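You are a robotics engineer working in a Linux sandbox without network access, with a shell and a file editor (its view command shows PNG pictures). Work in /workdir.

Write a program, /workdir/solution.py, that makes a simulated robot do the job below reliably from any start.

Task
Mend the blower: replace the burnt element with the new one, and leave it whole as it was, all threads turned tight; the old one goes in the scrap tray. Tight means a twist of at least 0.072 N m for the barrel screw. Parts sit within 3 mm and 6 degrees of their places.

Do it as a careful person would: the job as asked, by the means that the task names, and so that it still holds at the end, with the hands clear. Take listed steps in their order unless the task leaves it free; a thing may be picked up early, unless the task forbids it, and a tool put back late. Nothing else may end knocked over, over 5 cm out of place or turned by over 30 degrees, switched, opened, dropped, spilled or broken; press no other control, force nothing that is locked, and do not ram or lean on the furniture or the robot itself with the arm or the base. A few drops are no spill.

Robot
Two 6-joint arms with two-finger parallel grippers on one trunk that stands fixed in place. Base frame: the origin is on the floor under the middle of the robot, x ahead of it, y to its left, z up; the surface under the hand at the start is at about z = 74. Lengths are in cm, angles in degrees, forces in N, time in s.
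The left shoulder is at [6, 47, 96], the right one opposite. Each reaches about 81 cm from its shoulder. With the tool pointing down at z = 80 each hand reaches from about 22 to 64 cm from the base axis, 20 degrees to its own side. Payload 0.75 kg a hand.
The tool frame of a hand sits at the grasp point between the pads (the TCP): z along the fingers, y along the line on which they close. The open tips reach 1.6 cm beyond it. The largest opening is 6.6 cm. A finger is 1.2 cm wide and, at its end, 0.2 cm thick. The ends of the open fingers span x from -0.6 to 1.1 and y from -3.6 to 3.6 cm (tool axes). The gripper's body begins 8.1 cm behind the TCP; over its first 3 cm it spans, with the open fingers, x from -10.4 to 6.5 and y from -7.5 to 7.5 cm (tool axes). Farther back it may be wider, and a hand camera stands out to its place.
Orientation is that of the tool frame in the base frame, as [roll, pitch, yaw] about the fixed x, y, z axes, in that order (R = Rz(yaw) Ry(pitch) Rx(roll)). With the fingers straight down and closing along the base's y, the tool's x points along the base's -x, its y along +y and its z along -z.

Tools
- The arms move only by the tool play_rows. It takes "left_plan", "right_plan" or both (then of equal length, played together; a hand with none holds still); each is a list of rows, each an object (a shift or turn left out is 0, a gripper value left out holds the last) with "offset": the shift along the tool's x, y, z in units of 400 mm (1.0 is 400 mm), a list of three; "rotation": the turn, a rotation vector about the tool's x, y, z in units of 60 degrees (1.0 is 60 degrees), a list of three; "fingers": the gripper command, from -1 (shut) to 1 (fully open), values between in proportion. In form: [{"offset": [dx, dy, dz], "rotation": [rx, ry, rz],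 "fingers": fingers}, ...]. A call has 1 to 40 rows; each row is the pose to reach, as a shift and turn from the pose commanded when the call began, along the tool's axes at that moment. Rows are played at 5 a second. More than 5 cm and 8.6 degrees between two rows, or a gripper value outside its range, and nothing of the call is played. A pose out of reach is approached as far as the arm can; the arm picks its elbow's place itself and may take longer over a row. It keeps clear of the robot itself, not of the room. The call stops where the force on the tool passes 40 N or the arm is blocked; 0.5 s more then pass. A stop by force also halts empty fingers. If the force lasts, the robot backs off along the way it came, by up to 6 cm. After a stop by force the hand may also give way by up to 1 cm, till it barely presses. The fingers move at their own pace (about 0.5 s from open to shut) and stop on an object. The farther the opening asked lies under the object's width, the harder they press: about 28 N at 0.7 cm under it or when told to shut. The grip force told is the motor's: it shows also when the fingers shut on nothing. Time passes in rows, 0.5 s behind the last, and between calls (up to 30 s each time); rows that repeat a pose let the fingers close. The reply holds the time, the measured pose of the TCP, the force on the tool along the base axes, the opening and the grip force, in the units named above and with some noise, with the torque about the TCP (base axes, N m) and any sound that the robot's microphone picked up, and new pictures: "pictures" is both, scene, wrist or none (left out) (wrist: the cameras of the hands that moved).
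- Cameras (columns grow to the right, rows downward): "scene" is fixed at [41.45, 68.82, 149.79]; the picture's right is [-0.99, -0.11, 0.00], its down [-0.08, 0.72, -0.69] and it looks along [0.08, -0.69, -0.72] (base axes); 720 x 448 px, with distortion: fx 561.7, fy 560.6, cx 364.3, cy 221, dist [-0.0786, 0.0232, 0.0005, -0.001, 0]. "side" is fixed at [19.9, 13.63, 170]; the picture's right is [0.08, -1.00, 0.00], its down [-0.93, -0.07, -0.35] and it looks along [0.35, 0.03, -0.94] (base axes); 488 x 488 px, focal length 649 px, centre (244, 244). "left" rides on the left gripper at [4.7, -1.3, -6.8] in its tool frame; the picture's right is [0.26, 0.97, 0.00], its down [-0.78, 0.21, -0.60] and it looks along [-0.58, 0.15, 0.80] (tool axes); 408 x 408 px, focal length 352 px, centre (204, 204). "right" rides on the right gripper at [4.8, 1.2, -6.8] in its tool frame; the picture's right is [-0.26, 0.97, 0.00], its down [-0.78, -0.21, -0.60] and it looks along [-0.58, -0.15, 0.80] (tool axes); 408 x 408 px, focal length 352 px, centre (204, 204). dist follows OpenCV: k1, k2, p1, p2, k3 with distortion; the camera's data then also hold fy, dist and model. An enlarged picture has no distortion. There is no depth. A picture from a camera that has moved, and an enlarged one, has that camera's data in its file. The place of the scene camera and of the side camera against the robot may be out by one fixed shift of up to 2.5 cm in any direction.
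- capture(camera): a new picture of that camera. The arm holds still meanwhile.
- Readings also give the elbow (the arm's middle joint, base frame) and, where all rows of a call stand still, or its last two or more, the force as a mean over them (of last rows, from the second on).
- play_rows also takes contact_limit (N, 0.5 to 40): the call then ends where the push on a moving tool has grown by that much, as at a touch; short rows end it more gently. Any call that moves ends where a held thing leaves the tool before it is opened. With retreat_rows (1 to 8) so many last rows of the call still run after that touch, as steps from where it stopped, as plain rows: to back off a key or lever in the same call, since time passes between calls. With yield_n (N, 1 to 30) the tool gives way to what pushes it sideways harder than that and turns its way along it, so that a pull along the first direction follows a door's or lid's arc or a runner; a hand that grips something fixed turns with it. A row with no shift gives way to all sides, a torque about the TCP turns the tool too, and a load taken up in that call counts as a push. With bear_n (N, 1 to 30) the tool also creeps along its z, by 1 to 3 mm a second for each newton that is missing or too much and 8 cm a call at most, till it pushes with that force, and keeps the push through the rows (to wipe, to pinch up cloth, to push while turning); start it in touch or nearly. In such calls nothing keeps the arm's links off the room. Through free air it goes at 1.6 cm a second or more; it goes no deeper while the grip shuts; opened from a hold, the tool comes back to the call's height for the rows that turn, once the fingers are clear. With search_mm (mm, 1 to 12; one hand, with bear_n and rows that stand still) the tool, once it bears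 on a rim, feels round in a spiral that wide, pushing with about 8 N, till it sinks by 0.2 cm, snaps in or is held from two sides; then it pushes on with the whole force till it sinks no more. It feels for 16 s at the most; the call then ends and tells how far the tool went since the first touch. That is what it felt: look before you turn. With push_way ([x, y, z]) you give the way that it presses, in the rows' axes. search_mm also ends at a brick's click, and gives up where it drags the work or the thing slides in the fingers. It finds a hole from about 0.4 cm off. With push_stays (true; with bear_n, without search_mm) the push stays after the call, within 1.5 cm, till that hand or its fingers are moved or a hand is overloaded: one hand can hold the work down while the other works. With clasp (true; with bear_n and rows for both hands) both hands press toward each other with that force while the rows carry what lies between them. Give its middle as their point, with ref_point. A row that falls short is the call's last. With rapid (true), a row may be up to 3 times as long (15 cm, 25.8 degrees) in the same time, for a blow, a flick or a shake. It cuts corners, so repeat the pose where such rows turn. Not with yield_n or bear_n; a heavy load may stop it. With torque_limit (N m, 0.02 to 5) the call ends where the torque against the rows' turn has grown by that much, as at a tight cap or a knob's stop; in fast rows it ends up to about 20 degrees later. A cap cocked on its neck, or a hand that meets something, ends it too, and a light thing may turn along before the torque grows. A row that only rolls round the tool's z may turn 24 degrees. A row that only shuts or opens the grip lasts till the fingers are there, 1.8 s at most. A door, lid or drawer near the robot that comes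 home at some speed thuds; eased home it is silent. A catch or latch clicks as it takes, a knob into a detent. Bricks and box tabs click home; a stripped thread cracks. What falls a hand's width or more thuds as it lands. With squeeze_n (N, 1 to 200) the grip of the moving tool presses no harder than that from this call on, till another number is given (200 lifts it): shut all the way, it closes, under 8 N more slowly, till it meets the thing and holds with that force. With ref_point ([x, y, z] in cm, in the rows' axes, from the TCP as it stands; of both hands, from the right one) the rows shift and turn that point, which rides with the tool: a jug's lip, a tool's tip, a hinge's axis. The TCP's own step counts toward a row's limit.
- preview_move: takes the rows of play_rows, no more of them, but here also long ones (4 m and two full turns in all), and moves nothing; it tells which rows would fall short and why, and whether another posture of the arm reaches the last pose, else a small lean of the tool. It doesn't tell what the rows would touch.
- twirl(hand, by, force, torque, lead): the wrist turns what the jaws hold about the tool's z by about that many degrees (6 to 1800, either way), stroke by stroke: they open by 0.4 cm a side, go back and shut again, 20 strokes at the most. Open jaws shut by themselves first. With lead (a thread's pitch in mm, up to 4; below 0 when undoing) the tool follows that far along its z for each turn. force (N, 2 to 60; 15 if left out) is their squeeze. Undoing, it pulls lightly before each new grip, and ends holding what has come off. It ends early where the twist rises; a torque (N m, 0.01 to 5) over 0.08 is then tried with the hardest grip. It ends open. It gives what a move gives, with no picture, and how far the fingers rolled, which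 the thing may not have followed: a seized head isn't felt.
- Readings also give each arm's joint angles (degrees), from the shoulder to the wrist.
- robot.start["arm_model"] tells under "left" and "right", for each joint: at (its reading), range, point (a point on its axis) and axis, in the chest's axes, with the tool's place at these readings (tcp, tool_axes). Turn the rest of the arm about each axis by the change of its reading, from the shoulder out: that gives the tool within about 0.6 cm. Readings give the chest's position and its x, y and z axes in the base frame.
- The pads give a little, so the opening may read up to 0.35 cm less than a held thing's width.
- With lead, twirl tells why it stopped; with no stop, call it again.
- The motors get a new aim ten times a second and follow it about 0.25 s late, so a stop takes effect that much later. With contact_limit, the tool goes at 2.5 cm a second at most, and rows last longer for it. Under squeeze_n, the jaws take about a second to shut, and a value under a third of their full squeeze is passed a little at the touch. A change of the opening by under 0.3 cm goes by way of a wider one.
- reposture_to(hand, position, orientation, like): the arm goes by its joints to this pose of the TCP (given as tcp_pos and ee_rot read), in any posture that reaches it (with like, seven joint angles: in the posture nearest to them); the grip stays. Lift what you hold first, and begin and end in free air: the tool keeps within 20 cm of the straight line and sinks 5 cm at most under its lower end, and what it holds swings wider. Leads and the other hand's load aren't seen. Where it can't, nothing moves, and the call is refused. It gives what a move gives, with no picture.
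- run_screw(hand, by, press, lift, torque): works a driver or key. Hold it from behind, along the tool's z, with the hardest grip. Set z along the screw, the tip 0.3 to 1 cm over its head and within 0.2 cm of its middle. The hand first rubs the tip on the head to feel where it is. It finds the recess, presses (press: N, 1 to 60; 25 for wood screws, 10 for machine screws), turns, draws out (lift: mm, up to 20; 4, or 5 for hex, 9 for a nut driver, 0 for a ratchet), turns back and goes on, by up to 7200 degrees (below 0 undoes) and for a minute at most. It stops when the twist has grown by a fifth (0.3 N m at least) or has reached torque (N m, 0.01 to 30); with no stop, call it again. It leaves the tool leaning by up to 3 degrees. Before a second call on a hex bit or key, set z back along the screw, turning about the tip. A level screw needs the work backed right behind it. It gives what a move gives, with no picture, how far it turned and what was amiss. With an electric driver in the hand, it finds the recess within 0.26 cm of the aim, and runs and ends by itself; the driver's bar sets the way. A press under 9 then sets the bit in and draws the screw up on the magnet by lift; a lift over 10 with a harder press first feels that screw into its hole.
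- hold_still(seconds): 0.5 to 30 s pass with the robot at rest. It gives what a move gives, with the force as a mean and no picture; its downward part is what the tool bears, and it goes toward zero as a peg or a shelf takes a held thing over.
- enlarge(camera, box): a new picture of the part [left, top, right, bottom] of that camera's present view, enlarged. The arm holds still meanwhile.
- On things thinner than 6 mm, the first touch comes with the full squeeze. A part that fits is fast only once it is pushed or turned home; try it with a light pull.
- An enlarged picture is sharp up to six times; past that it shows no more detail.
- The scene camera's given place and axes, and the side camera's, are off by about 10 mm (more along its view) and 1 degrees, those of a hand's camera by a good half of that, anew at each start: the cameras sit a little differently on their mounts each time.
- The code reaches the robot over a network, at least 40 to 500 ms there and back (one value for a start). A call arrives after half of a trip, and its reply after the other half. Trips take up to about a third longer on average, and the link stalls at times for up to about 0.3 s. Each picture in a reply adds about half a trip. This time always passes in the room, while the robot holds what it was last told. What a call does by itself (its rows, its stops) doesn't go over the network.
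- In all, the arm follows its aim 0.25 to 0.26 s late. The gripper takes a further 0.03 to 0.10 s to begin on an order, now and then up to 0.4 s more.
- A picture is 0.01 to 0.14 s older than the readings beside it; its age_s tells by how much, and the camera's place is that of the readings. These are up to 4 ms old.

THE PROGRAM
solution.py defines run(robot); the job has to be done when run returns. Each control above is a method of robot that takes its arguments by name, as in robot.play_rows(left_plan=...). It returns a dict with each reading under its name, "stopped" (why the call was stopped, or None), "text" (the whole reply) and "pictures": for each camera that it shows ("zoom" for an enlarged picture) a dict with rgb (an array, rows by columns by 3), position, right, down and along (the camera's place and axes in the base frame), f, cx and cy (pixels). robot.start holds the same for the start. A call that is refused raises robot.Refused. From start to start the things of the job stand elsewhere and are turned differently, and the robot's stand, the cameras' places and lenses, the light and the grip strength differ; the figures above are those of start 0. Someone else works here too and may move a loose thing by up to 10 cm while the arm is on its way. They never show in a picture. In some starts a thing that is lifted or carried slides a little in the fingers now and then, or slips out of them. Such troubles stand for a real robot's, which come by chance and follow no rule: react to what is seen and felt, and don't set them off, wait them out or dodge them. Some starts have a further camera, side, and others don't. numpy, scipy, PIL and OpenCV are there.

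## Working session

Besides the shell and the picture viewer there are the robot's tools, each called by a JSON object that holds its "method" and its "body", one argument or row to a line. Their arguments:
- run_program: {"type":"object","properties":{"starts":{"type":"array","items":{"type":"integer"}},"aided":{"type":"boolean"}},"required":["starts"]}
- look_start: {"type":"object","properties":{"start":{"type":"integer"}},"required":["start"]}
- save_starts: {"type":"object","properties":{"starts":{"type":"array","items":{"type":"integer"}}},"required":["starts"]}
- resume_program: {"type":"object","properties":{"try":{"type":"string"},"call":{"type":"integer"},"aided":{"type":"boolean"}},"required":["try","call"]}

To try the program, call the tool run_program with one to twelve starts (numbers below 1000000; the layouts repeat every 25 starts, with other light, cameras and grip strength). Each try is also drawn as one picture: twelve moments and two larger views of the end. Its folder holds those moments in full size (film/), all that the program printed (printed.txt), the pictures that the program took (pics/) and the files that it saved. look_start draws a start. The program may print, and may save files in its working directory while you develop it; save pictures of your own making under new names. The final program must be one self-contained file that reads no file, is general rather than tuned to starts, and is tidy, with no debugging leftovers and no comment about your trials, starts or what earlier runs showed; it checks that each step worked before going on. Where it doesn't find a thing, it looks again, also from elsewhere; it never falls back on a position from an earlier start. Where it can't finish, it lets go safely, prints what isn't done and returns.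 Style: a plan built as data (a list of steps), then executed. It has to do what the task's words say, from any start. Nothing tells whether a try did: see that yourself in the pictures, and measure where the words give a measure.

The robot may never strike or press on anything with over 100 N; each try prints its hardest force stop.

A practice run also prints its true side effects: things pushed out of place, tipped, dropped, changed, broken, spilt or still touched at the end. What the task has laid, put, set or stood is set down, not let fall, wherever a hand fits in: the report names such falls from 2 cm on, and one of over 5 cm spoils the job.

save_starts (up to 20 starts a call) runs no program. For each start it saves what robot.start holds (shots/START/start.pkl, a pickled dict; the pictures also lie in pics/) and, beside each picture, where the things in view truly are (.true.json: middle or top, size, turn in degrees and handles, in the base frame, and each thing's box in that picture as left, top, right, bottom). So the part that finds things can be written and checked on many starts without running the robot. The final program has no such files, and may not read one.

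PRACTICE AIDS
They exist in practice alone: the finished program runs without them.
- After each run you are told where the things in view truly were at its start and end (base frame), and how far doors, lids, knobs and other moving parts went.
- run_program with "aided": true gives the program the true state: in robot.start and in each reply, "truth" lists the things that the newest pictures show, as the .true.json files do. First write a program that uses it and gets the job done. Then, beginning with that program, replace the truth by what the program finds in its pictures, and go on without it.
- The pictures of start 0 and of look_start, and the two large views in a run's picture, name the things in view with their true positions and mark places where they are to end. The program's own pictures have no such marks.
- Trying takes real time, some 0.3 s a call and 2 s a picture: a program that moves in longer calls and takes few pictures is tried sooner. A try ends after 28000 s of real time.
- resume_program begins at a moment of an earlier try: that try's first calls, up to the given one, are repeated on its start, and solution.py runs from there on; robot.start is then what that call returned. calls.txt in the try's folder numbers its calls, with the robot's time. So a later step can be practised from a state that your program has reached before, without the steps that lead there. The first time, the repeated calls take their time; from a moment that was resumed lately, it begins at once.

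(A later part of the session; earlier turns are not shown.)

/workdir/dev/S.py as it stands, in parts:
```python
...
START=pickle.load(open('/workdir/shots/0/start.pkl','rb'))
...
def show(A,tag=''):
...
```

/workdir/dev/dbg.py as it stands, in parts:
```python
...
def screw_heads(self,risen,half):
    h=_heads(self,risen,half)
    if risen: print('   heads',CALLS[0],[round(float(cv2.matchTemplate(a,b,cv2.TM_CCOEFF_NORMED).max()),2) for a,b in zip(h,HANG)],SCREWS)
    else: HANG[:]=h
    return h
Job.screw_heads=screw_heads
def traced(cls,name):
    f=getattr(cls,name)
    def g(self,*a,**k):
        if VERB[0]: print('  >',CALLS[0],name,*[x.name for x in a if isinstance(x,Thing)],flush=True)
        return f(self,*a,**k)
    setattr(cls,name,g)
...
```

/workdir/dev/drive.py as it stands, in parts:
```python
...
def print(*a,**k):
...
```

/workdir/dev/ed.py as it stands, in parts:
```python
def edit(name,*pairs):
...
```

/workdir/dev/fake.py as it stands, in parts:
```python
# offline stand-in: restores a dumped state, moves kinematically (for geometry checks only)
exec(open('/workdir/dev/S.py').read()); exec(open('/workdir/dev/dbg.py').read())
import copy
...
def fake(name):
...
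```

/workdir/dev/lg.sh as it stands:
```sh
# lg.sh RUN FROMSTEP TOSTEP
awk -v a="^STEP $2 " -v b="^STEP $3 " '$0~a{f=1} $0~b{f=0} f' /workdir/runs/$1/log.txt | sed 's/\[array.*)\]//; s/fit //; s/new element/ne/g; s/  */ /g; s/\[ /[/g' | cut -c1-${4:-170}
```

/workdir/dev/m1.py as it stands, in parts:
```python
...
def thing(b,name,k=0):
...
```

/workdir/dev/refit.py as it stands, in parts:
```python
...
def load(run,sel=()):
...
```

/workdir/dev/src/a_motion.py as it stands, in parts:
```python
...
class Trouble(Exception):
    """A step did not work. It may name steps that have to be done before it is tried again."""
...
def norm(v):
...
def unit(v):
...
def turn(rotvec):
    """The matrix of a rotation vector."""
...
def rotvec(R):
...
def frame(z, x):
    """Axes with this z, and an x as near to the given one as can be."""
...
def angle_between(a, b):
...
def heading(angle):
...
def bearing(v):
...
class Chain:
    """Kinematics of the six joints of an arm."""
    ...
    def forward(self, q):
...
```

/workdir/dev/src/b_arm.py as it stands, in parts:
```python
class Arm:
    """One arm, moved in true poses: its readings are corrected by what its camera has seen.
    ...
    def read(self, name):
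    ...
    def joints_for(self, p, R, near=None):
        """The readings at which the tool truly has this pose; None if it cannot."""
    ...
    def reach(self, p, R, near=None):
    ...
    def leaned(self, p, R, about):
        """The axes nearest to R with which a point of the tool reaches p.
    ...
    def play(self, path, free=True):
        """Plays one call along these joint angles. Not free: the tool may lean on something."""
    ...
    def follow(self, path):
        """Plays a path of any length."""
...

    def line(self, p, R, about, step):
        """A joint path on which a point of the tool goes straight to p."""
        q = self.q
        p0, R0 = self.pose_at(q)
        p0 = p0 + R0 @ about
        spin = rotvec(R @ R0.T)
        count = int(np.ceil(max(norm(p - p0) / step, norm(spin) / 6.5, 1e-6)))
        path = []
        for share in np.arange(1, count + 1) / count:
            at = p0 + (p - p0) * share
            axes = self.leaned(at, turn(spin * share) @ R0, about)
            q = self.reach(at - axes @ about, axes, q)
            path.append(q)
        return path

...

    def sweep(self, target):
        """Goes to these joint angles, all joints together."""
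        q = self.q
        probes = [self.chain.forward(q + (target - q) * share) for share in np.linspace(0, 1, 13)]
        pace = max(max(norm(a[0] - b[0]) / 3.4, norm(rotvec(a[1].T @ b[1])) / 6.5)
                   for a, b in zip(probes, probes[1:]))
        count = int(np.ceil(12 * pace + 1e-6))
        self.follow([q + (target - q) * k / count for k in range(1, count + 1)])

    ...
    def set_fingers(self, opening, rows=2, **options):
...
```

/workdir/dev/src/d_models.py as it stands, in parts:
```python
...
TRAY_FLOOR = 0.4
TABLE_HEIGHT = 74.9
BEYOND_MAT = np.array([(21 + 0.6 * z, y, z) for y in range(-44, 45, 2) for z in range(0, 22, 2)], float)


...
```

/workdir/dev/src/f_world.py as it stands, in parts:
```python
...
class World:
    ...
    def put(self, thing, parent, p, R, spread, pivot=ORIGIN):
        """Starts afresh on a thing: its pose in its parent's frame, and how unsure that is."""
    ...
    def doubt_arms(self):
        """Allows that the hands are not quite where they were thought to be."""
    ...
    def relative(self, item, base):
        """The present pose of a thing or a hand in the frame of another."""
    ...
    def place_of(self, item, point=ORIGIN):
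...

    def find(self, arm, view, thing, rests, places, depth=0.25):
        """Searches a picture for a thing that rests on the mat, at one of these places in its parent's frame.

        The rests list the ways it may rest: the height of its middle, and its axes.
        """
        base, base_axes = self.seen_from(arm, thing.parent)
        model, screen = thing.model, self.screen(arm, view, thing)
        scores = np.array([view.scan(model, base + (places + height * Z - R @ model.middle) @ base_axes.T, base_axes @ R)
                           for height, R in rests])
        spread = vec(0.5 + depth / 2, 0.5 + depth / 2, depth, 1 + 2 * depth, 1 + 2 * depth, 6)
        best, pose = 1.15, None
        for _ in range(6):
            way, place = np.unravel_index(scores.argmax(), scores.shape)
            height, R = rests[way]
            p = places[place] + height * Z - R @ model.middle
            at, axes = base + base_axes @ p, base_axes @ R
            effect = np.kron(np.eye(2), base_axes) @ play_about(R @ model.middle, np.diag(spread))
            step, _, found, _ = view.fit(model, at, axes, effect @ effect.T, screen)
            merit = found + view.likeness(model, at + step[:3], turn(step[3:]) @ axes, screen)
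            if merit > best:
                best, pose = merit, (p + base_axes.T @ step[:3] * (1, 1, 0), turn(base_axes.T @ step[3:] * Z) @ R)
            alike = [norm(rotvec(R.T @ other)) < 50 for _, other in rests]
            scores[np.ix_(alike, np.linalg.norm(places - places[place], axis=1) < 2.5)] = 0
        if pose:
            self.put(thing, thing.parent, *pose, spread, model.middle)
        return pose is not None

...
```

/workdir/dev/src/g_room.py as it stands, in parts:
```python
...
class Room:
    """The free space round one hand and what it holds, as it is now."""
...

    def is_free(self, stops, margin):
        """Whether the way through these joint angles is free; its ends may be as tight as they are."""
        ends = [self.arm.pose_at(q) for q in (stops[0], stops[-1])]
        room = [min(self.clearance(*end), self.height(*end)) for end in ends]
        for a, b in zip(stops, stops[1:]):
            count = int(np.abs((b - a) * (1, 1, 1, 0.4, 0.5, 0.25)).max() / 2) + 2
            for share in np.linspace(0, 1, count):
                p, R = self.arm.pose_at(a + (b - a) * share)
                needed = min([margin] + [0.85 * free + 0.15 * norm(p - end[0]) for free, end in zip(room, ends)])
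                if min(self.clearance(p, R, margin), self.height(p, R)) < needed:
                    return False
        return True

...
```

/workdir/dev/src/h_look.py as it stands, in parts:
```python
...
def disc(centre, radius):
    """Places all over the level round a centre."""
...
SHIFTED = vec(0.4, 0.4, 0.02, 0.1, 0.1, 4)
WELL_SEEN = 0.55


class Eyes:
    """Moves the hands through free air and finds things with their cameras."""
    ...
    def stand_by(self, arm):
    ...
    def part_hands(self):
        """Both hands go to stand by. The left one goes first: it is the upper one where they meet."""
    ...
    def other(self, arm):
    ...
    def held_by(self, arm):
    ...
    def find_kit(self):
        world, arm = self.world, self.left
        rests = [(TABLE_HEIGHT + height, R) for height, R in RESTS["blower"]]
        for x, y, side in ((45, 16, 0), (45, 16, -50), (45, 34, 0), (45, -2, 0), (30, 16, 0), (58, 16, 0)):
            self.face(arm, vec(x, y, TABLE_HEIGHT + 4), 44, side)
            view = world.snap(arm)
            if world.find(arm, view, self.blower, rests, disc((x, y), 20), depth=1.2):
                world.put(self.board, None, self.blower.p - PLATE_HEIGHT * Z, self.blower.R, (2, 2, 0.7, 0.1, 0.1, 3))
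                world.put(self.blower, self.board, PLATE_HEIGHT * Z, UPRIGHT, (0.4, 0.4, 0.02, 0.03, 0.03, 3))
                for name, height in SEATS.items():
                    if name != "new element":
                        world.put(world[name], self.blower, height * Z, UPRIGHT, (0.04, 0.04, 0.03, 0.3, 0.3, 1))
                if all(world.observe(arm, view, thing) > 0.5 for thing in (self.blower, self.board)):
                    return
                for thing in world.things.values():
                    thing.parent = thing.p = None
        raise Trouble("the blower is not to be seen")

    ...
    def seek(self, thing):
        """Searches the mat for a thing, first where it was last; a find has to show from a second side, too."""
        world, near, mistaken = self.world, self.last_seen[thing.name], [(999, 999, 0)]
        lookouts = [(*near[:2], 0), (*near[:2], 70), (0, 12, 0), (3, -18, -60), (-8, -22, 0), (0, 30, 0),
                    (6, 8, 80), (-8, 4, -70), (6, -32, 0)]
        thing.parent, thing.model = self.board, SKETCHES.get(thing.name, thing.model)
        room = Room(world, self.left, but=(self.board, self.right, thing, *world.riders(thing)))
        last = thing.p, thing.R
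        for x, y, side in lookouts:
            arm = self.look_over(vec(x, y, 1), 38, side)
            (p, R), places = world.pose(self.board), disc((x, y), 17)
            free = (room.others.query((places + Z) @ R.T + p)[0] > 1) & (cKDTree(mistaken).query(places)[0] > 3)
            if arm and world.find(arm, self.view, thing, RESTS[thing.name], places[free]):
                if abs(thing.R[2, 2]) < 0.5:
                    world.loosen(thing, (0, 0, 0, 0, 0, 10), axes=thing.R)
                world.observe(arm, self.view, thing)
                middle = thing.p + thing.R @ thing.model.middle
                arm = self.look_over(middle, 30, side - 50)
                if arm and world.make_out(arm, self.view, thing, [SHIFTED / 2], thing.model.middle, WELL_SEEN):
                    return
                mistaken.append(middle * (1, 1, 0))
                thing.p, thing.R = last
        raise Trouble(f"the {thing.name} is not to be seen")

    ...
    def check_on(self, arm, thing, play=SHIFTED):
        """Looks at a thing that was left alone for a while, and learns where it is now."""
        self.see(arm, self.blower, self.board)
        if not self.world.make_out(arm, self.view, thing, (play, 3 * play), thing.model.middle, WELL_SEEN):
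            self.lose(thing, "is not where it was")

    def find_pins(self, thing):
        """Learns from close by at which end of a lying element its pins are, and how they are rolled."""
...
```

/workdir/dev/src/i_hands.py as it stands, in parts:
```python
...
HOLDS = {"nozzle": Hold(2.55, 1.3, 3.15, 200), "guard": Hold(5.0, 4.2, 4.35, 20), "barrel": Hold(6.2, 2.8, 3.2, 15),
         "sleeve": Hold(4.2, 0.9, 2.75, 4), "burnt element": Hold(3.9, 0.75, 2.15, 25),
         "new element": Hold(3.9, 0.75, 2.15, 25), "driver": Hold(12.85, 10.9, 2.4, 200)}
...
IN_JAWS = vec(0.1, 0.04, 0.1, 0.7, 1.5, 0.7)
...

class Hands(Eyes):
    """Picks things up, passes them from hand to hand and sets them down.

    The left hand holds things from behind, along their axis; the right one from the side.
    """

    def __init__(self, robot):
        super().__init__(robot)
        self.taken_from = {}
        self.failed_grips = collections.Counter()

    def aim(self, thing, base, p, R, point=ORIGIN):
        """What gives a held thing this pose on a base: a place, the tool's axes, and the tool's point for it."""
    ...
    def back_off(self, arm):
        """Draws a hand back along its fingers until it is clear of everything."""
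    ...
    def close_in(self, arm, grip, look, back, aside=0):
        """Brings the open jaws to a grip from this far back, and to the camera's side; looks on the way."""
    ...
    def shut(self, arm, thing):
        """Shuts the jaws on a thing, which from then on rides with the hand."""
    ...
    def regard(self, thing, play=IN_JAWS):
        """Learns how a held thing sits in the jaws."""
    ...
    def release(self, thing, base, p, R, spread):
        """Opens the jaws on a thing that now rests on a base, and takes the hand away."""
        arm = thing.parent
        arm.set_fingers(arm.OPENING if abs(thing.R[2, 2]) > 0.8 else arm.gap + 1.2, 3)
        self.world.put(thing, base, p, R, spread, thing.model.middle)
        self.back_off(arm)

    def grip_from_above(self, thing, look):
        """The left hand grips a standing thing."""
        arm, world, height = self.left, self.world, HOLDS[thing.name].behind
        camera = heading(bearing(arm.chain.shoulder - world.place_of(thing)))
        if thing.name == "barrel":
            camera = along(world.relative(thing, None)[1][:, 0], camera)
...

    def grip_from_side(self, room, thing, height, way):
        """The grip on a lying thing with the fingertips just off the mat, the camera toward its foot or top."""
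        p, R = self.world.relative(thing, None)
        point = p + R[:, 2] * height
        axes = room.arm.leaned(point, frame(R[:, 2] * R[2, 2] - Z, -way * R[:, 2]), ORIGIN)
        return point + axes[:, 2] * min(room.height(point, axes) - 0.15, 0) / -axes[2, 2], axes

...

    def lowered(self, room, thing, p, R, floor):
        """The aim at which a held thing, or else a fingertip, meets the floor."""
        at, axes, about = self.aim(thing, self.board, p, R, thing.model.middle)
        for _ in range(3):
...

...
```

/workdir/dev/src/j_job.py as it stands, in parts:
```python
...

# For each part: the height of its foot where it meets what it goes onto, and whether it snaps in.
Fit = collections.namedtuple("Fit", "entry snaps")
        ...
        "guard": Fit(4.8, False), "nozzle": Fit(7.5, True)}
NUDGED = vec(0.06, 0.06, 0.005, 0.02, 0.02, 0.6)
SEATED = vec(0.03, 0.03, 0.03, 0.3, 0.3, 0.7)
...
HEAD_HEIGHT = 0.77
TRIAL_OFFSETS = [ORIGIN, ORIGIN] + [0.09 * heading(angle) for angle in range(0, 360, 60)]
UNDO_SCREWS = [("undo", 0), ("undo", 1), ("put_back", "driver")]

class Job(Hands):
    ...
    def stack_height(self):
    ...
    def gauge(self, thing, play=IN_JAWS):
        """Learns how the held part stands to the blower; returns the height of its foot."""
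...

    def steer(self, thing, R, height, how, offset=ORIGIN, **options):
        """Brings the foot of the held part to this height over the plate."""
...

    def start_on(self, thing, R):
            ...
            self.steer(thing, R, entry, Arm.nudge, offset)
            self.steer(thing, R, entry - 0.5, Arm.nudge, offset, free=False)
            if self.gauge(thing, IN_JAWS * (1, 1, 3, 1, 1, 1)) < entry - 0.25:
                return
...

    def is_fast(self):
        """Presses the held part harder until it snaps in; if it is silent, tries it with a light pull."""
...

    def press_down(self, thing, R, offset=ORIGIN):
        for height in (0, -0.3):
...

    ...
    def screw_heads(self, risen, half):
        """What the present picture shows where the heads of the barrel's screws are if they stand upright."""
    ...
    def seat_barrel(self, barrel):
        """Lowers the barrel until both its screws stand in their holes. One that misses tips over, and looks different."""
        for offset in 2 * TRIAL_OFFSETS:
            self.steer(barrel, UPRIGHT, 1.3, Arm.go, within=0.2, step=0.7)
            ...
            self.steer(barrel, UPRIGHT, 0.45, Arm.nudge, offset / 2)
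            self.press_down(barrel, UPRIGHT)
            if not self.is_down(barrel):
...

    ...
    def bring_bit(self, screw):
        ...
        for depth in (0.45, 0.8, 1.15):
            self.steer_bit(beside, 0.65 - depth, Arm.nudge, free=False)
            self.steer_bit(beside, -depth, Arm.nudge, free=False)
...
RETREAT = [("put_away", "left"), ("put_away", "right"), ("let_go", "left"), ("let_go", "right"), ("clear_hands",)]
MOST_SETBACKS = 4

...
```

```bash
cd /workdir; sh dev/lg.sh 075_start87 22 23 200 | head -40; python3 - <<'EOF'
import pickle,glob,numpy as np
# distribution of nozzle fit shares on the mat in batch 075
for r in sorted(glob.glob('/workdir/runs/075_*')):
    L=pickle.load(open(r+'/log.pkl','rb'))
    out=[(e['call'],[round(i[5],2) for i in e['items'] if i[0]=='nozzle']) for e in L if any(i[0]=='nozzle' for i in e['items'])]
    print(r[-2:],[o[1] for o in out if o[0]>600][:14])
EOF
```

```text
STEP 22 put_on nozzle call 1520 t 1900.7 real 2680
 > 1520 pick_standing nozzle
 at put_on:182 > fetch:350 > pick_standing:109 > grip_from_above:104 > close_in:53 > <lambda>:109 > check_on:186 > lose:172 call 1524
Setback in 'put on nozzle': the nozzle is not where it was
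STEP - recover call 1524 t 1907.0 real 2685
 > 1528 check_blower
STEP 22 put_on nozzle call 1530 t 1917.1 real 2691
 > 1530 locate nozzle
 > 1530 check_blower
 > 1533 seek nozzle
 at put_on:182 > fetch:346 > locate:340 > seek:158 call 1554
Setback in 'put on nozzle': the nozzle is not to be seen
STEP - recover call 1554 t 1964.7 real 2730
 > 1558 check_blower
STEP 22 put_on nozzle call 1560 t 1976.0 real 2736
 > 1560 locate nozzle
 > 1560 check_blower
 > 1563 seek nozzle
 > 1569 pick_standing nozzle
 at put_on:182 > fetch:350 > pick_standing:109 > grip_from_above:104 > close_in:53 > <lambda>:109 > check_on:186 > lose:172 call 1572
Setback in 'put on nozzle': the nozzle is not where it was
STEP - recover call 1572 t 1992.0 real 2749
 > 1576 check_blower
STEP 22 put_on nozzle call 1578 t 2002.1 real 2755
 > 1578 locate nozzle
 > 1578 check_blower
 > 1581 seek nozzle
 > 1597 pick_standing nozzle
 shut 1615 left nozzle gap [3.1] h 2.48 off [-0.03 -0.01 -0. ] axis [0. 0. -1.]
 gauge 1621 nozzle [-0.08 0.1 10.68] [-0.12 -0.35 0.41] blo99 boa100 gua93 noz86 F [1.5, -1.1, 4.2]
 gauge 1624 nozzle [0.05 -0.07 8.84] [0.24 0.01 0.1 ] blo100 boa100 gua97 noz87 F [-2.1, 2.2, 0.7]
 gauge 1628 nozzle [0.02 -0.03 8. ] [-0.45 0.12 -0.05] blo100 boa97 gua96 noz86 F [5.6, -5.3, 1.5]
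 gauge 1636 nozzle [0.06 0.01 7.07] [0. 0.06 0.05] blo100 boa97 gua97 noz90 F [1.9, -2.4, 5.4]
 ~ call 1637 ['heard: snap']
 > 1638 is_fast
 = 1640 blower err[-0.38 0.52 0.02] tilt 0.2/0 yaw 0/-90.0; nozzle err[-0.34 0.63 -0. ] tilt 0.4/0 yaw 0/-88.0
75 [[0.94], [0.96], [0.99], [0.96], [0.9], [0.9], [0.9], [0.88], [0.93], [0.94], [0.96], [0.97], [0.97]]
77 []
78 []
79 []
80 []
81 [[0.89], [0.98], [0.99], [0.98], [0.9], [0.88], [0.93], [0.92], [0.97], [0.94], [0.91], [0.94], [0.96]]
82 []
84 [[0.79], [0.89], [0.97], [0.95], [0.94], [0.95], [0.93], [0.95], [0.95], [0.97], [0.98], [0.97], [0.93]]
85 [[0.96], [0.89], [0.99], [0.97], [0.95], [0.95], [0.93], [0.93], [0.96], [0.94], [0.96], [0.96], [0.96]]
86 [[0.49, 0.51], [0.6], [0.8], [0.75], [0.46, 0.52], [0.59], [0.81], [0.82], [0.46, 0.5], [0.59], [0.76], [0.78], [0.48, 0.52], [0.57]]
87 [[0.44, 0.44], [0.41], [0.5], [0.65], [0.65], [0.44, 0.47], [0.45], [0.63], [0.6], [0.66, 0.7], [0.91], [0.92], [0.9], [0.88]]
95 [[0.96], [0.91], [1.0], [0.99], [0.97], [0.97], [0.97], [0.97], [0.99], [0.99], [0.98], [0.97], [0.97]]
```

View /workdir/pics/a.png

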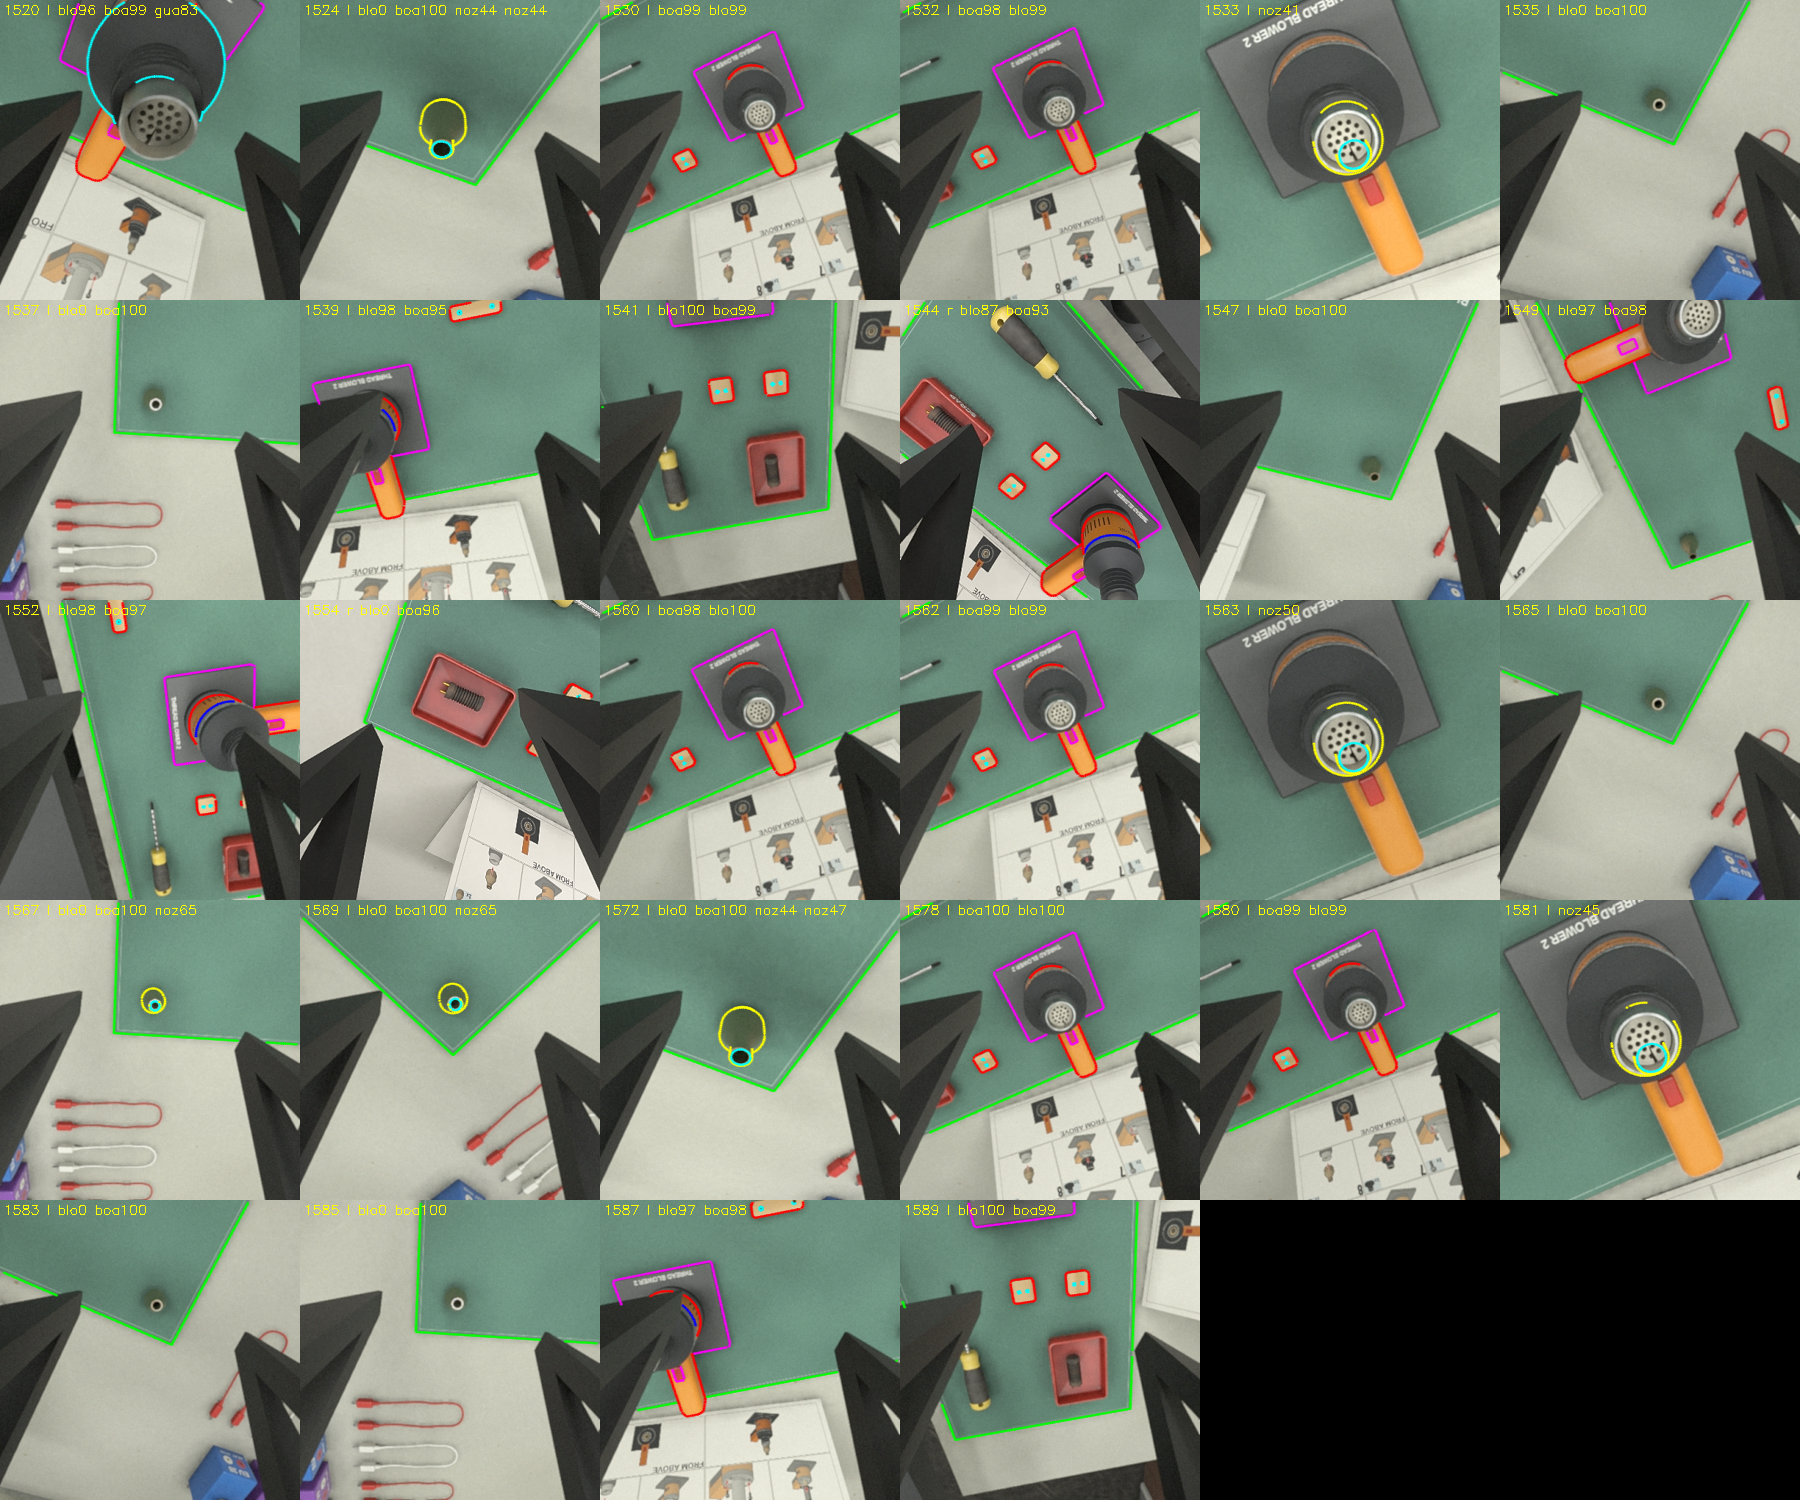

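```bash
cd /workdir; for f in runs/0[5-7]*/log.txt; do grep -q "left the tool\|left the jaws" $f && { echo "== $f"; awk '/^STEP/{s=$0} /^  >/{g=$0} /shut/{h=$0} /left the tool|left the jaws/{if(!/Setback/ || /jaws/) print substr(s,1,40),"|",substr(g,1,32),"|",substr(h,1,34),"|",substr($0,1,70)}' $f; }; done; ls -d runs/0[5-7]* | wc -l; cat dev/t_seek.py
```

```text
== runs/075_start77/log.txt
STEP 17 put_on barrel call 904 t 1428.7  |   > 904 pick_standing barrel |    shut 915 left barrel gap [3.23] |       ! call 918 stopped in row 2 (left hand): the held thing left the
== runs/075_start86/log.txt
STEP 18 tighten 0 call 1278 t 1806.9 rea |   > 1294 hand_over driver |    shut 1292 right driver gap [2.5 |       ! call 1297 stopped in row 8 (right hand): the held thing left t
58
# offline test of World.find on logged views: python3 dev/t_seek.py name every runs...
import sys
_a=sys.argv; sys.argv=['x']; __name__='m'
exec(open('/workdir/dev/refit.py').read()); sys.argv=_a
class H:
    def __init__(s,side,gap): s.side,s.gap=side,gap
class W(World):
    def __init__(s,e):
        s.e=e; s.things={n:Thing(n,MODELS[n],None) for n in MODELS}; s.arms=[H('left',e['hands'][0][0]),H('right',e['hands'][1][0])]
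        for n in e['all']: s.things[n].p=ORIGIN
    def seen_from(s,arm,item,change=None): return s.e['hands'][s.arms.index(item)][1:] if isinstance(item,H) else s.e['all'][item.name]
    def put(s,thing,parent,p,R,*a): thing.p,thing.R=p,R
def true_place(start,name):
    T=[t for f in glob.glob('/workdir/shots/%d/pics/*.true.json'%start) for t in json.load(open(f))['things'] if 'centre' in t]
    b=[t for t in T if 'board' in t['name']][0]; t=[t for t in T if name in t['name']][0]
    R=turn(Z*(b['yaw']+90)); p=R.T@(vec(*t['centre'])-b['centre']); return p*(1,1,0)-1.5*X
if __name__=='m' and len(sys.argv)>2:
  name=sys.argv[1]; every=int(sys.argv[2]); out=[]; ALL=[]; ims=[]; lab=[]
  for run in sys.argv[3:]:
    s=int(run.split('start')[1]); L=load(run); k=0
    for e in L:
        if e['view']['f']>400 or 'board' not in e['all'] or not any(i[0]=='board' and (i[5] or 0)>.4 for i in e['items']): continue
        b,B=e['all']['board']; eye=-B.T@b; d=B[2]; 
        if d[2]>-.3 or eye[2]<21: continue
        k+=1
        if k%every: continue
        centre=eye-d*eye[2]/d[2]
        if name=='new element': true=true_place(s,name)+1.15*Z
        elif name in e['all']:
            p,R=e['all'][name]; true=B.T@(p+R@MODELS[name].middle-b)
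            if true[2]>5: continue
        else: continue
        if name=='burnt element' and true[2]>2.2: continue
        w=W(e); t=w[name]; t.p=None; t.parent=w['board']; t.model=SKETCHES.get(name,t.model)
        pass
        v=View(unpack(e['view'])); t0=time.time(); INFO=[]
        px=v.project(b+B@true); inview=v.within(px,25) and norm((true-centre)[:2])<16 and not hidden((b+B@true)[None],np.concatenate(w.screen(None,v,t)))[0]
        ok=w.find(None,v,t,RESTS[name],disc(centre,17))
        err=norm((t.p+t.R@t.model.middle-true)[:2]) if ok else None
        res='hit' if ok and err<1.5 else 'FALSE' if ok else 'MISS' if inview else 'none'
        out.append(res); ALL+=[(norm((i[0]-true)[:2])<1.0,*i[1:]) for i in INFO if i[3]>.6 and (norm((i[0]-true)[:2])<1.0 or norm((i[0]-true)[:2])>2.5)]
        if os.environ.get('V'): print(run,e['call'],res,'%.2f'%err if ok else '','%.1fs'%(time.time()-t0),' '.join('%s%s'%('*' if norm((i[0]-true)[:2])<1.5 else '',np.round(i[1:],2)) for i in INFO),flush=True)
        if res in('FALSE','MISS'):
            im=v.rgb.astype(np.uint8).copy(); cv2.circle(im,tuple(px.astype(int)),14,(0,255,255),1)
            if ok: cv2.circle(im,tuple(v.project(b+B@(t.p+t.R@t.model.middle)).astype(int)),14,(255,0,255),2)
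            ims.append(im); lab.append('%s %d %s'%(run[9:],e['call'],res))
  print(name,collections.Counter(out))
  if ims: mont(ims[:20],'/workdir/pics/a.png',5,310,lab)
```

```bash
cd /workdir; grep -il "slip\|left the tool" runs/*/printed.txt runs/*/log.txt runs/*/calls.txt 2>/dev/null; grep -n "Setback" runs/07[0-5]*/log.txt | sed 's/runs.//; s/.log.txt:[0-9]*:Setback in//' | cut -c1-150 | sort | uniq -c | awk '{$1=$1};1' | head -90; sed -n '1292,1299p' runs/075_start86/calls.txt | cut -c1-200
```

```text
runs/033_start0/printed.txt
runs/040_start0/printed.txt
runs/075_start77/printed.txt
runs/075_start86/printed.txt
runs/076_start82/printed.txt
runs/075_start77/log.txt
runs/075_start86/log.txt
1 075_start77 'put on barrel': the left arm stopped in row 2 (left hand): the held thing left the tool; the commanded pose is now the measured one
1 075_start77 'put on new element': the new element does not show in the jaws
1 075_start77 'put on new element': there is no free way for the left hand
1 075_start78 'put on new element': the new element does not go on
4 075_start78 'put on new element': the new element is not where it was
4 075_start79 'put on new element': the right arm stopped in row 1 (right hand): the force on the tool passed its limit at 40 N (the readings are from a
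1 075_start79 'put on new element': the right arm stopped in row 1 (right hand): the force on the tool passed its limit at 43 N (the readings are from a
1 075_start80 'put on new element': the left arm stopped in row 1 (left hand): the force on the tool passed its limit at 43 N (the readings are from aft
2 075_start80 'put on new element': the left arm stopped in row 1 (left hand): the force on the tool passed its limit at 46 N (the readings are from aft
1 075_start80 'put on new element': the new element does not show its pins
1 075_start80 'put on new element': the new element is not where it was
3 075_start81 'put on new element': the new element does not go on
1 075_start82 'put on new element': the new element is not where it was
4 075_start82 'tighten 1': screw 2 does not come to its end
1 075_start86 'put on new element': the right arm stopped in row 1 (right hand): the force on the tool passed its limit at 40 N (the readings are from a
1 075_start86 'put on new element': the right arm stopped in row 1 (right hand): the force on the tool passed its limit at 49 N (the readings are from a
4 075_start86 'put on nozzle': the nozzle is not where it was
1 075_start86 'tighten 0': the right arm stopped in row 8 (right hand): the held thing left the tool; the commanded pose is now the measured one
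1 075_start87 'put on nozzle': the nozzle is not to be seen
2 075_start87 'put on nozzle': the nozzle is not where it was
2 075_start95 'put on new element': the new element does not go on
1292 1833.1 s play_rows
1293 1834.6 s play_rows
1294 1834.9 s capture
1295 1836.5 s play_rows
1296 1839.5 s play_rows
1297 1841.7 s play_rows
1298 1843.5 s hold_still
1299 1844.6 s play_rows
```

```bash
cd /workdir; python3 - <<'EOF'
import pickle,numpy as np
exec(open('/workdir/dev/S.py').read())
for run,a,b in (('075_start86',1290,1300),('075_start77',912,921)):
    P=pickle.load(open('runs/%s/plays.pkl'%run,'rb'))
    for c,side,q0,s0,q1,n,free,boost,q,ps in P:
        if a<=c<=b:
            ch=Chain(START,side); print(run,c,side,ch.forward(q0)[0],'->',ch.forward(q)[0],n)
EOF
sh dev/lg.sh 075_start77 15 16 150 | head -30
```

```text
075_start86 1290 right [ 29.25 -10.44  79.25] -> [ 29.32 -10.45  76.7 ] 2
075_start86 1293 right [ 29.05 -10.41  76.63] -> [ 29.12 -10.51  78.92] 3
075_start86 1296 right [ 29.2 -10.4  79.1] -> [ 29.19 -10.49  83.94] 2
075_start77 912 left [39.22 36.   84.25] -> [39.31 35.97 81.85] 2
075_start77 914 left [39.31 35.97 81.85] -> [39.2  35.99 81.77] 1
075_start77 916 left [39.15 35.98 81.78] -> [39.01 35.95 84.21] 2
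STEP 15 put_on ne call 678 t 1055.3 real 1454
 > 678 pick_lying ne
 > 678 find_pins ne
 shut 696 left ne gap [2.18] h 4.30 off [-0.18 0.02 1.06] axis [-0.99 -0.02 -0.16]
 at put_on:182 > fetch:350 > pick_lying:156 > regard:83 call 698
Setback in 'put on ne': the ne does not show in the jaws
STEP - recover call 698 t 1091.0 real 1509
 > 703 check_blower
STEP 15 put_on ne call 705 t 1119.2 real 1526
 > 705 locate ne
 > 705 check_blower
 > 708 seek ne
 > 718 pick_lying ne
 > 718 find_pins ne
 shut 747 left ne gap [2.14] h 4.42 off [0.35 -0.09 1.3 ] axis [0.97 0.03 -0.26]
 > 749 lay_handily ne
 at put_on:182 > fetch:356 > lay_handily:239 > lay_down:223 > set_down:171 > travel:44 > route:72 call 749
Setback in 'put on ne': there is no free way for the left hand
STEP - recover call 749 t 1191.9 real 1603
 > 753 check_blower
STEP 15 put_on ne call 755 t 1208.9 real 1619
 > 755 lay_handily ne
 > 767 pick_lying ne
 > 767 find_pins ne
 shut 787 right ne gap [2.18] h 0.79 off [0. -0.03 0.47] axis [-1. -0. 0.]
 > 789 hand_over ne
 shut 809 left ne gap [2.14] h 3.68 off [-0.05 -0.04 0. ] axis [-0. -0.01 -1. ]
 > 815 sight_pins ne
 pins 823 roll -168.6 -> -169.5 [0.92, 0.85, 0.71]
 gauge 826 ne [-0.02 -0.03 3.18] [0.28 1.76 -0.23] blo99 boa0 new90 F [-13.8, 8.0, -2.8]
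```

```bash
cd /workdir; cp -r dev/src dev/src_bak5; python3 - <<'EOF'
exec(open('/workdir/dev/ed.py').read())
edit('b_arm.py',
(("    def line(self, p, R, about, step):","    def sweep("),'''    def through(self, poses, about):
        """The joint angles with which a point of the tool passes through these poses."""
        path = [self.q]
        for p, R in poses:
            R = self.leaned(p, R, about)
            path.append(self.reach(p - R @ about, R, path[-1]))
        return path[1:]

    def move(self, p, R, about=ORIGIN, step=3.0):
        """Takes a point of the tool straight to p."""
        at, axes = self.pose()
        at, spin = at + axes @ about, rotvec(R @ axes.T)
        count = int(np.ceil(max(norm(p - at) / step, norm(spin) / 6.5, 1e-6)))
        self.follow(self.through([(at + (p - at) * share, turn(spin * share) @ axes)
                                  for share in np.arange(1, count + 1) / count], about))

'''))
edit('d_models.py',
("TABLE_HEIGHT = 74.9\n","TABLE_HEIGHT = 74.9\nFINGERTIP = 1.6\n"))
edit('f_world.py',
("def find(self, arm, view, thing, rests, places, depth=0.25):","def find(self, arm, view, thing, rests, places, needed, depth=0.25):"),
("best, pose = 1.15, None","best, pose = 2.1 * needed, None"),
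("self.put(thing, thing.parent, *pose, spread, model.middle)","self.put(thing, thing.parent, *pose, spread * (1, 1, 0.2, 0.4, 0.4, 1), model.middle)"))
edit('g_room.py',
("    def is_free(self, stops, margin):",'''    def leeway(self, p, R, needed, most=0.5):
        """The room on the way in to this pose, along the fingers; what is far from their tips has to keep farther off.

        It stops reckoning once that is less than needed.
        """
        for back in (0, 1, 2.5, 5, 8, 11):
            scale = 1 + 0.15 * np.minimum(back + FINGERTIP - self.own[:, 2], 14)
            gaps = self.others.query((self.own - back * Z) @ R.T + p, distance_upper_bound=most * scale.max())[0]
            most = min(most, (gaps / scale).min())
            if most < needed:
                break
        return most

    def is_free(self, stops, margin):'''))
edit('h_look.py',
("WELL_SEEN = 0.55\n",'''WELL_SEEN = 0.55
# The share of its edges that a thing on the mat has to show. The nozzle mirrors the mat, and shows fewer.
SHOWN_ON_MAT = collections.defaultdict(lambda: WELL_SEEN, nozzle=0.37)
'''),
("disc((x, y), 20), depth=1.2)","disc((x, y), 20), WELL_SEEN, depth=1.2)"),
("        last = thing.p, thing.R\n","        last, needed = (thing.p, thing.R), SHOWN_ON_MAT[thing.name]\n"),
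("RESTS[thing.name], places[free]):","RESTS[thing.name], places[free], needed):"),
("[SHIFTED / 2], thing.model.middle, WELL_SEEN):","[SHIFTED / 2], thing.model.middle, needed):"),
("(play, 3 * play), thing.model.middle, WELL_SEEN):","(play, 3 * play), thing.model.middle, SHOWN_ON_MAT[thing.name]):"))
edit('i_hands.py',
("\n\nclass Hands(Eyes):",'''# A grip on a lying thing: how far up its axis, with the camera toward its foot or its top, how the fingers
# lean along it and across it, how wide they are open, and how far their tips are to reach past its axis.
Grip = collections.namedtuple("Grip", "arm height way pitch roll opening depth")
LEAST_LEEWAY = 0.2


class Hands(Eyes):'''),
(("    def grip_from_side(","    def lowered("),'''    def grip_pose(self, room, thing, grip):
        """The tool's pose for a grip on a lying thing, with the fingertips off the mat; and how deep they get."""
        p, R = self.world.relative(thing, None)
        point = p + R[:, 2] * grip.height
        axes = frame(R[:, 2] * R[2, 2] - Z, -grip.way * R[:, 2]) @ turn(X * grip.roll) @ turn(Y * grip.pitch)
        axes = grip.arm.leaned(point, axes, ORIGIN)
        depth = min(grip.depth, FINGERTIP + (0.15 - room.height(point, axes)) / axes[2, 2])
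        return point - (FINGERTIP - depth) * axes[:, 2], axes, depth

    def choose_grip(self, thing):
        """The best grip on a lying thing for which there is room: if it can be, one fit for handing it over."""
        hold, choices = HOLDS[thing.name], []
        room_for = functools.lru_cache(lambda arm, gap: Room(self.world, arm, gap, but=(thing, self.other(arm))))
        for arm, height, way, pitch, roll, (slack, depth) in itertools.product(
                self.world.arms, np.arange(hold.beside, hold.behind + 0.6, 0.92), (1, -1),
                (0, 15, -15, 30, -30), (0, 11, -11, 22, -22), ((1.6, 1.6), (0.8, 1.6), (0.8, 0.55))):
            grip = Grip(arm, height, way, pitch, roll, hold.width + slack, depth)
            p, R, depth = self.grip_pose(room_for(arm, grip.opening), thing, grip)
            lean = angle_between(R[:, 2], -Z)
            ready = arm is self.right and way == 1 and height == hold.beside and abs(R[2, 0]) < 0.19
            if lean < 36 and depth > 0.35:
                choices.append((0.06 * lean + 4 * max(0.9 - depth, 0) - 0.5 * slack - 2 * ready
                                + 0.1 * abs(height - thing.model.top / 2) + 0.01 * (abs(pitch) + abs(roll))
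                                + 3 * self.failed_grips[arm.side, height, way], grip, p, R))
        best, chosen = -np.inf, None
        for cost, grip, p, R in sorted(choices, key=lambda choice: choice[0]):
            needed = max(LEAST_LEEWAY, (best + cost) / 20)
            leeway = room_for(grip.arm, grip.opening).leeway(p, R, needed) if needed < 0.5 else 0
            if leeway > needed:
                joints = [grip.arm.joints_for(p - back * R[:, 2], R) for back in (0, 11)]
                if all(q is not None and abs(q[5]) < 165 for q in joints):
                    best, chosen = 20 * leeway - cost, grip
        if chosen is None:
            raise Trouble(f"there is no room to grip the {thing.name}")
        return chosen

    def pick_lying(self, thing):
        """Picks a thing up from the side."""
        if thing.name == "new element":
            self.find_pins(thing)
        grip = self.choose_grip(thing)
        arm, world = grip.arm, self.world
        self.failed_grips[arm.side, grip.height, grip.way] += 1
        self.stand_by(self.other(arm))
        arm.set_fingers(grip.opening)

        def pose():
            room = Room(world, arm, but=(thing, self.other(arm)))
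            p, R, _ = self.grip_pose(room, thing, grip)
            if room.leeway(p, R, 0) < 0.6 * LEAST_LEEWAY:
                raise Trouble(f"there is no room to grip the {thing.name} so")
            return p, R

        self.close_in(arm, pose, lambda rest: self.check_on(arm, thing, SHIFTED * (1 if rest else 0.2)), 11)
        rested = world.relative(thing, self.board)
        self.shut(arm, thing)
        self.failed_grips.clear()
        self.taken_from.setdefault(thing.name, rested)
        self.back_off(arm)
        self.regard(thing)

'''))
edit('j_job.py',
(("# For each part: the height of its foot","NUDGED ="),'''# For each part: the height of its foot where it meets what it goes onto, how widely it feels about
# there at the first try, and whether it snaps in.
Fit = collections.namedtuple("Fit", "entry search snaps")
FITS = {"new element": Fit(0.9, 0.22, True), "sleeve": Fit(5.2, 0, False), "barrel": Fit(6.8, 0, False),
        "guard": Fit(4.8, 0, False), "nozzle": Fit(7.5, 0, True)}
'''),
("TRIAL_OFFSETS = [ORIGIN, ORIGIN] + [0.09 * heading(angle) for angle in range(0, 360, 60)]\n",""),
(("    def steer(self, thing, R, height","    def is_fast("),'''    def steer(self, thing, R, height, how, **options):
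        """Brings the foot of the held part to this height over the plate."""
        how(self.left, *self.aim(thing, self.blower, height * Z, R), **options)

    def wriggle(self, thing, R, top, bottom, width):
        """Lowers the held part while it swings about its axis and circles, ever wider up to this width.

        As it bears on something, the arm gives way outward; so the circles lie a little inward.
        """
        arm, poses = self.left, []
        inward = unit((arm.chain.shoulder - self.world.place_of(self.blower)) * (1, 1, 0))
        for row in range(1, 37 if width else 9):
            sunk, swing_width = min(row / 8, 1), width * min((36 - row) / 3, 1)
            place = swing_width * (0.2 + row / 45) * heading(40 * row) + (top + (bottom - top) * sunk) * Z
            at, axes, about = self.aim(thing, self.blower, place, turn(30 * swing_width * np.sin(0.9 * row) * Z) @ R)
            poses.append((at + 0.3 * width * sunk * inward, axes))
        arm.play(arm.through(poses, about), free=False)

    def start_on(self, thing, R):
        """Gets the held part started on what it goes onto; where it catches, it feels about."""
        (entry, search, _), clear = FITS[thing.name], self.stack_height()
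        self.steer(thing, R, clear + 3, self.travel)
        for height in (clear + 1.5, entry + 0.4):
            self.gauge(thing)
            self.steer(thing, R, height, Arm.go, within=0.1, step=1.2)
        for width in (search, 0.16, 0.22, 0.26, 0.22, 0.26):
            self.steer(thing, R, entry + 0.3, Arm.settle)
            self.gauge(thing, IN_JAWS / 2)
            self.steer(thing, R, entry + 0.3, Arm.settle, within=0.05)
            self.wriggle(thing, R, entry + 0.15, entry - 0.45, width)
            if self.gauge(thing, IN_JAWS * (1, 1, 3, 1, 1, 1)) < entry - 0.2:
                return
        raise Trouble(f"the {thing.name} does not go on")

'''),
("def press_down(self, thing, R, offset=ORIGIN):","def press_down(self, thing, R):"),
("Arm.nudge, offset, free=False)","Arm.nudge, free=False)"),
(("        for offset in 2 * TRIAL_OFFSETS:","            self.press_down(barrel"),'''        hanging = None
        for _ in range(8):
            self.steer(barrel, UPRIGHT, 1.3, Arm.go, within=0.2, step=0.7)
            self.gauge(barrel)
            hanging = hanging or self.screw_heads(0, 0.32)
            self.steer(barrel, UPRIGHT, 0.95, Arm.settle, within=0.06)
            self.wriggle(barrel, UPRIGHT, 0.85, 0.55, 0.13)
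'''),
("""            self.back_off(arm)
        self.world.doubt_arms()
        self.part_hands()
""","""            self.back_off(arm)
        self.world.doubt_arms()
        self.part_hands()
        for arm in self.world.arms:
            if self.held_by(arm) is None:
                arm.set_fingers(arm.OPENING)
"""),
("MOST_SETBACKS = 4","MOST_SETBACKS = 6"))
edit('/workdir/dev/dbg.py',("    else: HANG[:]=h","    else: HANG[:]=h"),
("def traced(cls,name):","""_choose=Hands.choose_grip
def choose_grip(self,thing):
    t0=time.process_time(); g=_choose(self,thing); room=Room(self.world,g.arm,g.opening,but=(thing,self.other(g.arm))); p,R,d=self.grip_pose(room,thing,g)
    if VERB[0]: print('   grip',g.arm.side,np.round(g[1:],2),'depth %.2f lean %.0f leeway %.2f'%(d,angle_between(R[:,2],-Z),room.leeway(p,R,0)),'at',thing.p+thing.R@thing.model.middle,round(bearing(thing.R[:,2])),'cpu %.1f'%(time.process_time()-t0))
    return g
Hands.choose_grip=choose_grip
def traced(cls,name):"""))
EOF
python3 dev/lint.py; grep -n "\.line(" dev/src/*.py dev/dbg.py
cat > dev/t_grip.py <<'EOF'
exec(open('/workdir/dev/fake.py').read())
for s in (75,77,78,79,80,81,82,84,85,86,87,95):
    c=[l.split()[-5] for l in open('/workdir/runs/075_start%d/log.txt'%s) if l.startswith('STEP 15')][0]
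    job=fake('075_start%d/c%s.pkl'%(s,c)); print(s,end=' ')
    for n in ('new element','driver'):
        t=job.world[n]
        if t.p is None: continue
        try: job.choose_grip(t)
        except Trouble as e: print(e)
EOF
python3 dev/t_grip.py
```

```text
unused look_over None
2231 lines; longest 129 ; over 120: 9
75 there is no room to grip the new element
   grip right [10.9  1.   0.   0.   4.   1.6] depth 0.97 lean 4 leeway 0.50 at [-11.47 -24.21   1.1 ] -90 cpu 1.5
77 there is no room to grip the new element
   grip right [10.9  1.   0.   0.   4.   1.6] depth 1.06 lean 3 leeway 0.50 at [-11.57 -24.05   1.14] -90 cpu 1.3
78    grip left [ 4.43 -1.    0.   11.    3.75  1.6 ] depth 0.41 lean 11 leeway 0.50 at [-0.5   9.67  0.89] 138 cpu 2.6
   grip right [10.9  1.   0.   0.   4.   1.6] depth 0.98 lean 3 leeway 0.50 at [-11.49 -24.07   1.13] -90 cpu 1.4
79    grip right [  2.59  -1.     0.   -11.     2.95   1.6 ] depth 0.62 lean 11 leeway 0.40 at [  2.78 -16.17   1.05] 122 cpu 10.3
   grip right [10.9  1.   0.   0.   4.   1.6] depth 1.03 lean 3 leeway 0.50 at [-11.46 -24.16   1.15] -91 cpu 1.6
80    grip right [ 4.43 -1.    0.    0.    3.75  1.6 ] depth 0.79 lean 8 leeway 0.48 at [  7.73 -12.87   1.22] -5 cpu 3.5
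   grip right [10.9  1.   0.   0.   4.   1.6] depth 1.01 lean 4 leeway 0.50 at [-11.48 -24.14   1.13] -90 cpu 1.7
81    grip right [2.59 1.   0.   0.   3.75 1.6 ] depth 1.07 lean 0 leeway 0.50 at [ -1.2  -22.4    1.19] 108 cpu 2.8
   grip right [10.9  1.   0.   0.   4.   1.6] depth 1.03 lean 4 leeway 0.50 at [-11.5  -24.16   1.1 ] -90 cpu 1.7
82    grip right [0.75 1.   0.   0.   3.75 1.6 ] depth 0.84 lean 12 leeway 0.50 at [ 10.87 -16.02   1.41] 99 cpu 2.6
   grip right [10.9  1.   0.   0.   4.   1.6] depth 1.04 lean 3 leeway 0.50 at [-11.6  -24.21   1.15] -90 cpu 1.6
84    grip left [  1.67  -1.   -15.     0.     3.75   1.6 ] depth 0.52 lean 14 leeway 0.50 at [ 3.76 11.67  0.84] 119 cpu 2.9
   grip right [10.9  1.   0.   0.   4.   1.6] depth 1.04 lean 3 leeway 0.50 at [-11.57 -24.16   1.17] -90 cpu 1.6
85    grip right [ 0.75 -1.   15.    0.    3.75  1.6 ] depth 0.68 lean 28 leeway 0.50 at [12.4  -9.77  1.12] 65 cpu 2.9
   grip right [10.9  1.   0.   0.   4.   1.6] depth 1.11 lean 3 leeway 0.50 at [-11.48 -24.01   1.14] -90 cpu 1.6
86    grip right [0.75 1.   0.   0.   2.95 0.55] depth 0.55 lean 0 leeway 0.41 at [  1.71 -15.65   1.42] 102 cpu 6.1
   grip right [10.9  1.   0.   0.   4.   1.6] depth 1.07 lean 3 leeway 0.50 at [-11.31 -23.95   1.12] -90 cpu 1.6
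87    grip right [0.75 1.   0.   0.   3.75 1.6 ] depth 1.41 lean 0 leeway 0.50 at [ -7.08 -17.62   1.48] 7 cpu 2.6
   grip right [10.9  1.   0.   0.   4.   1.6] depth 1.18 lean 4 leeway 0.50 at [-11.32 -24.02   1.18] -91 cpu 1.6
95    grip right [4.43 1.   0.   0.   2.95 1.6 ] depth 0.42 lean 24 leeway 0.50 at [ 12.37 -12.56   1.02] 154 cpu 4.9
   grip right [10.9  1.   0.   0.   4.   1.6] depth 1.07 lean 4 leeway 0.50 at [-11.31 -24.14   1.15] -91 cpu 1.6
```

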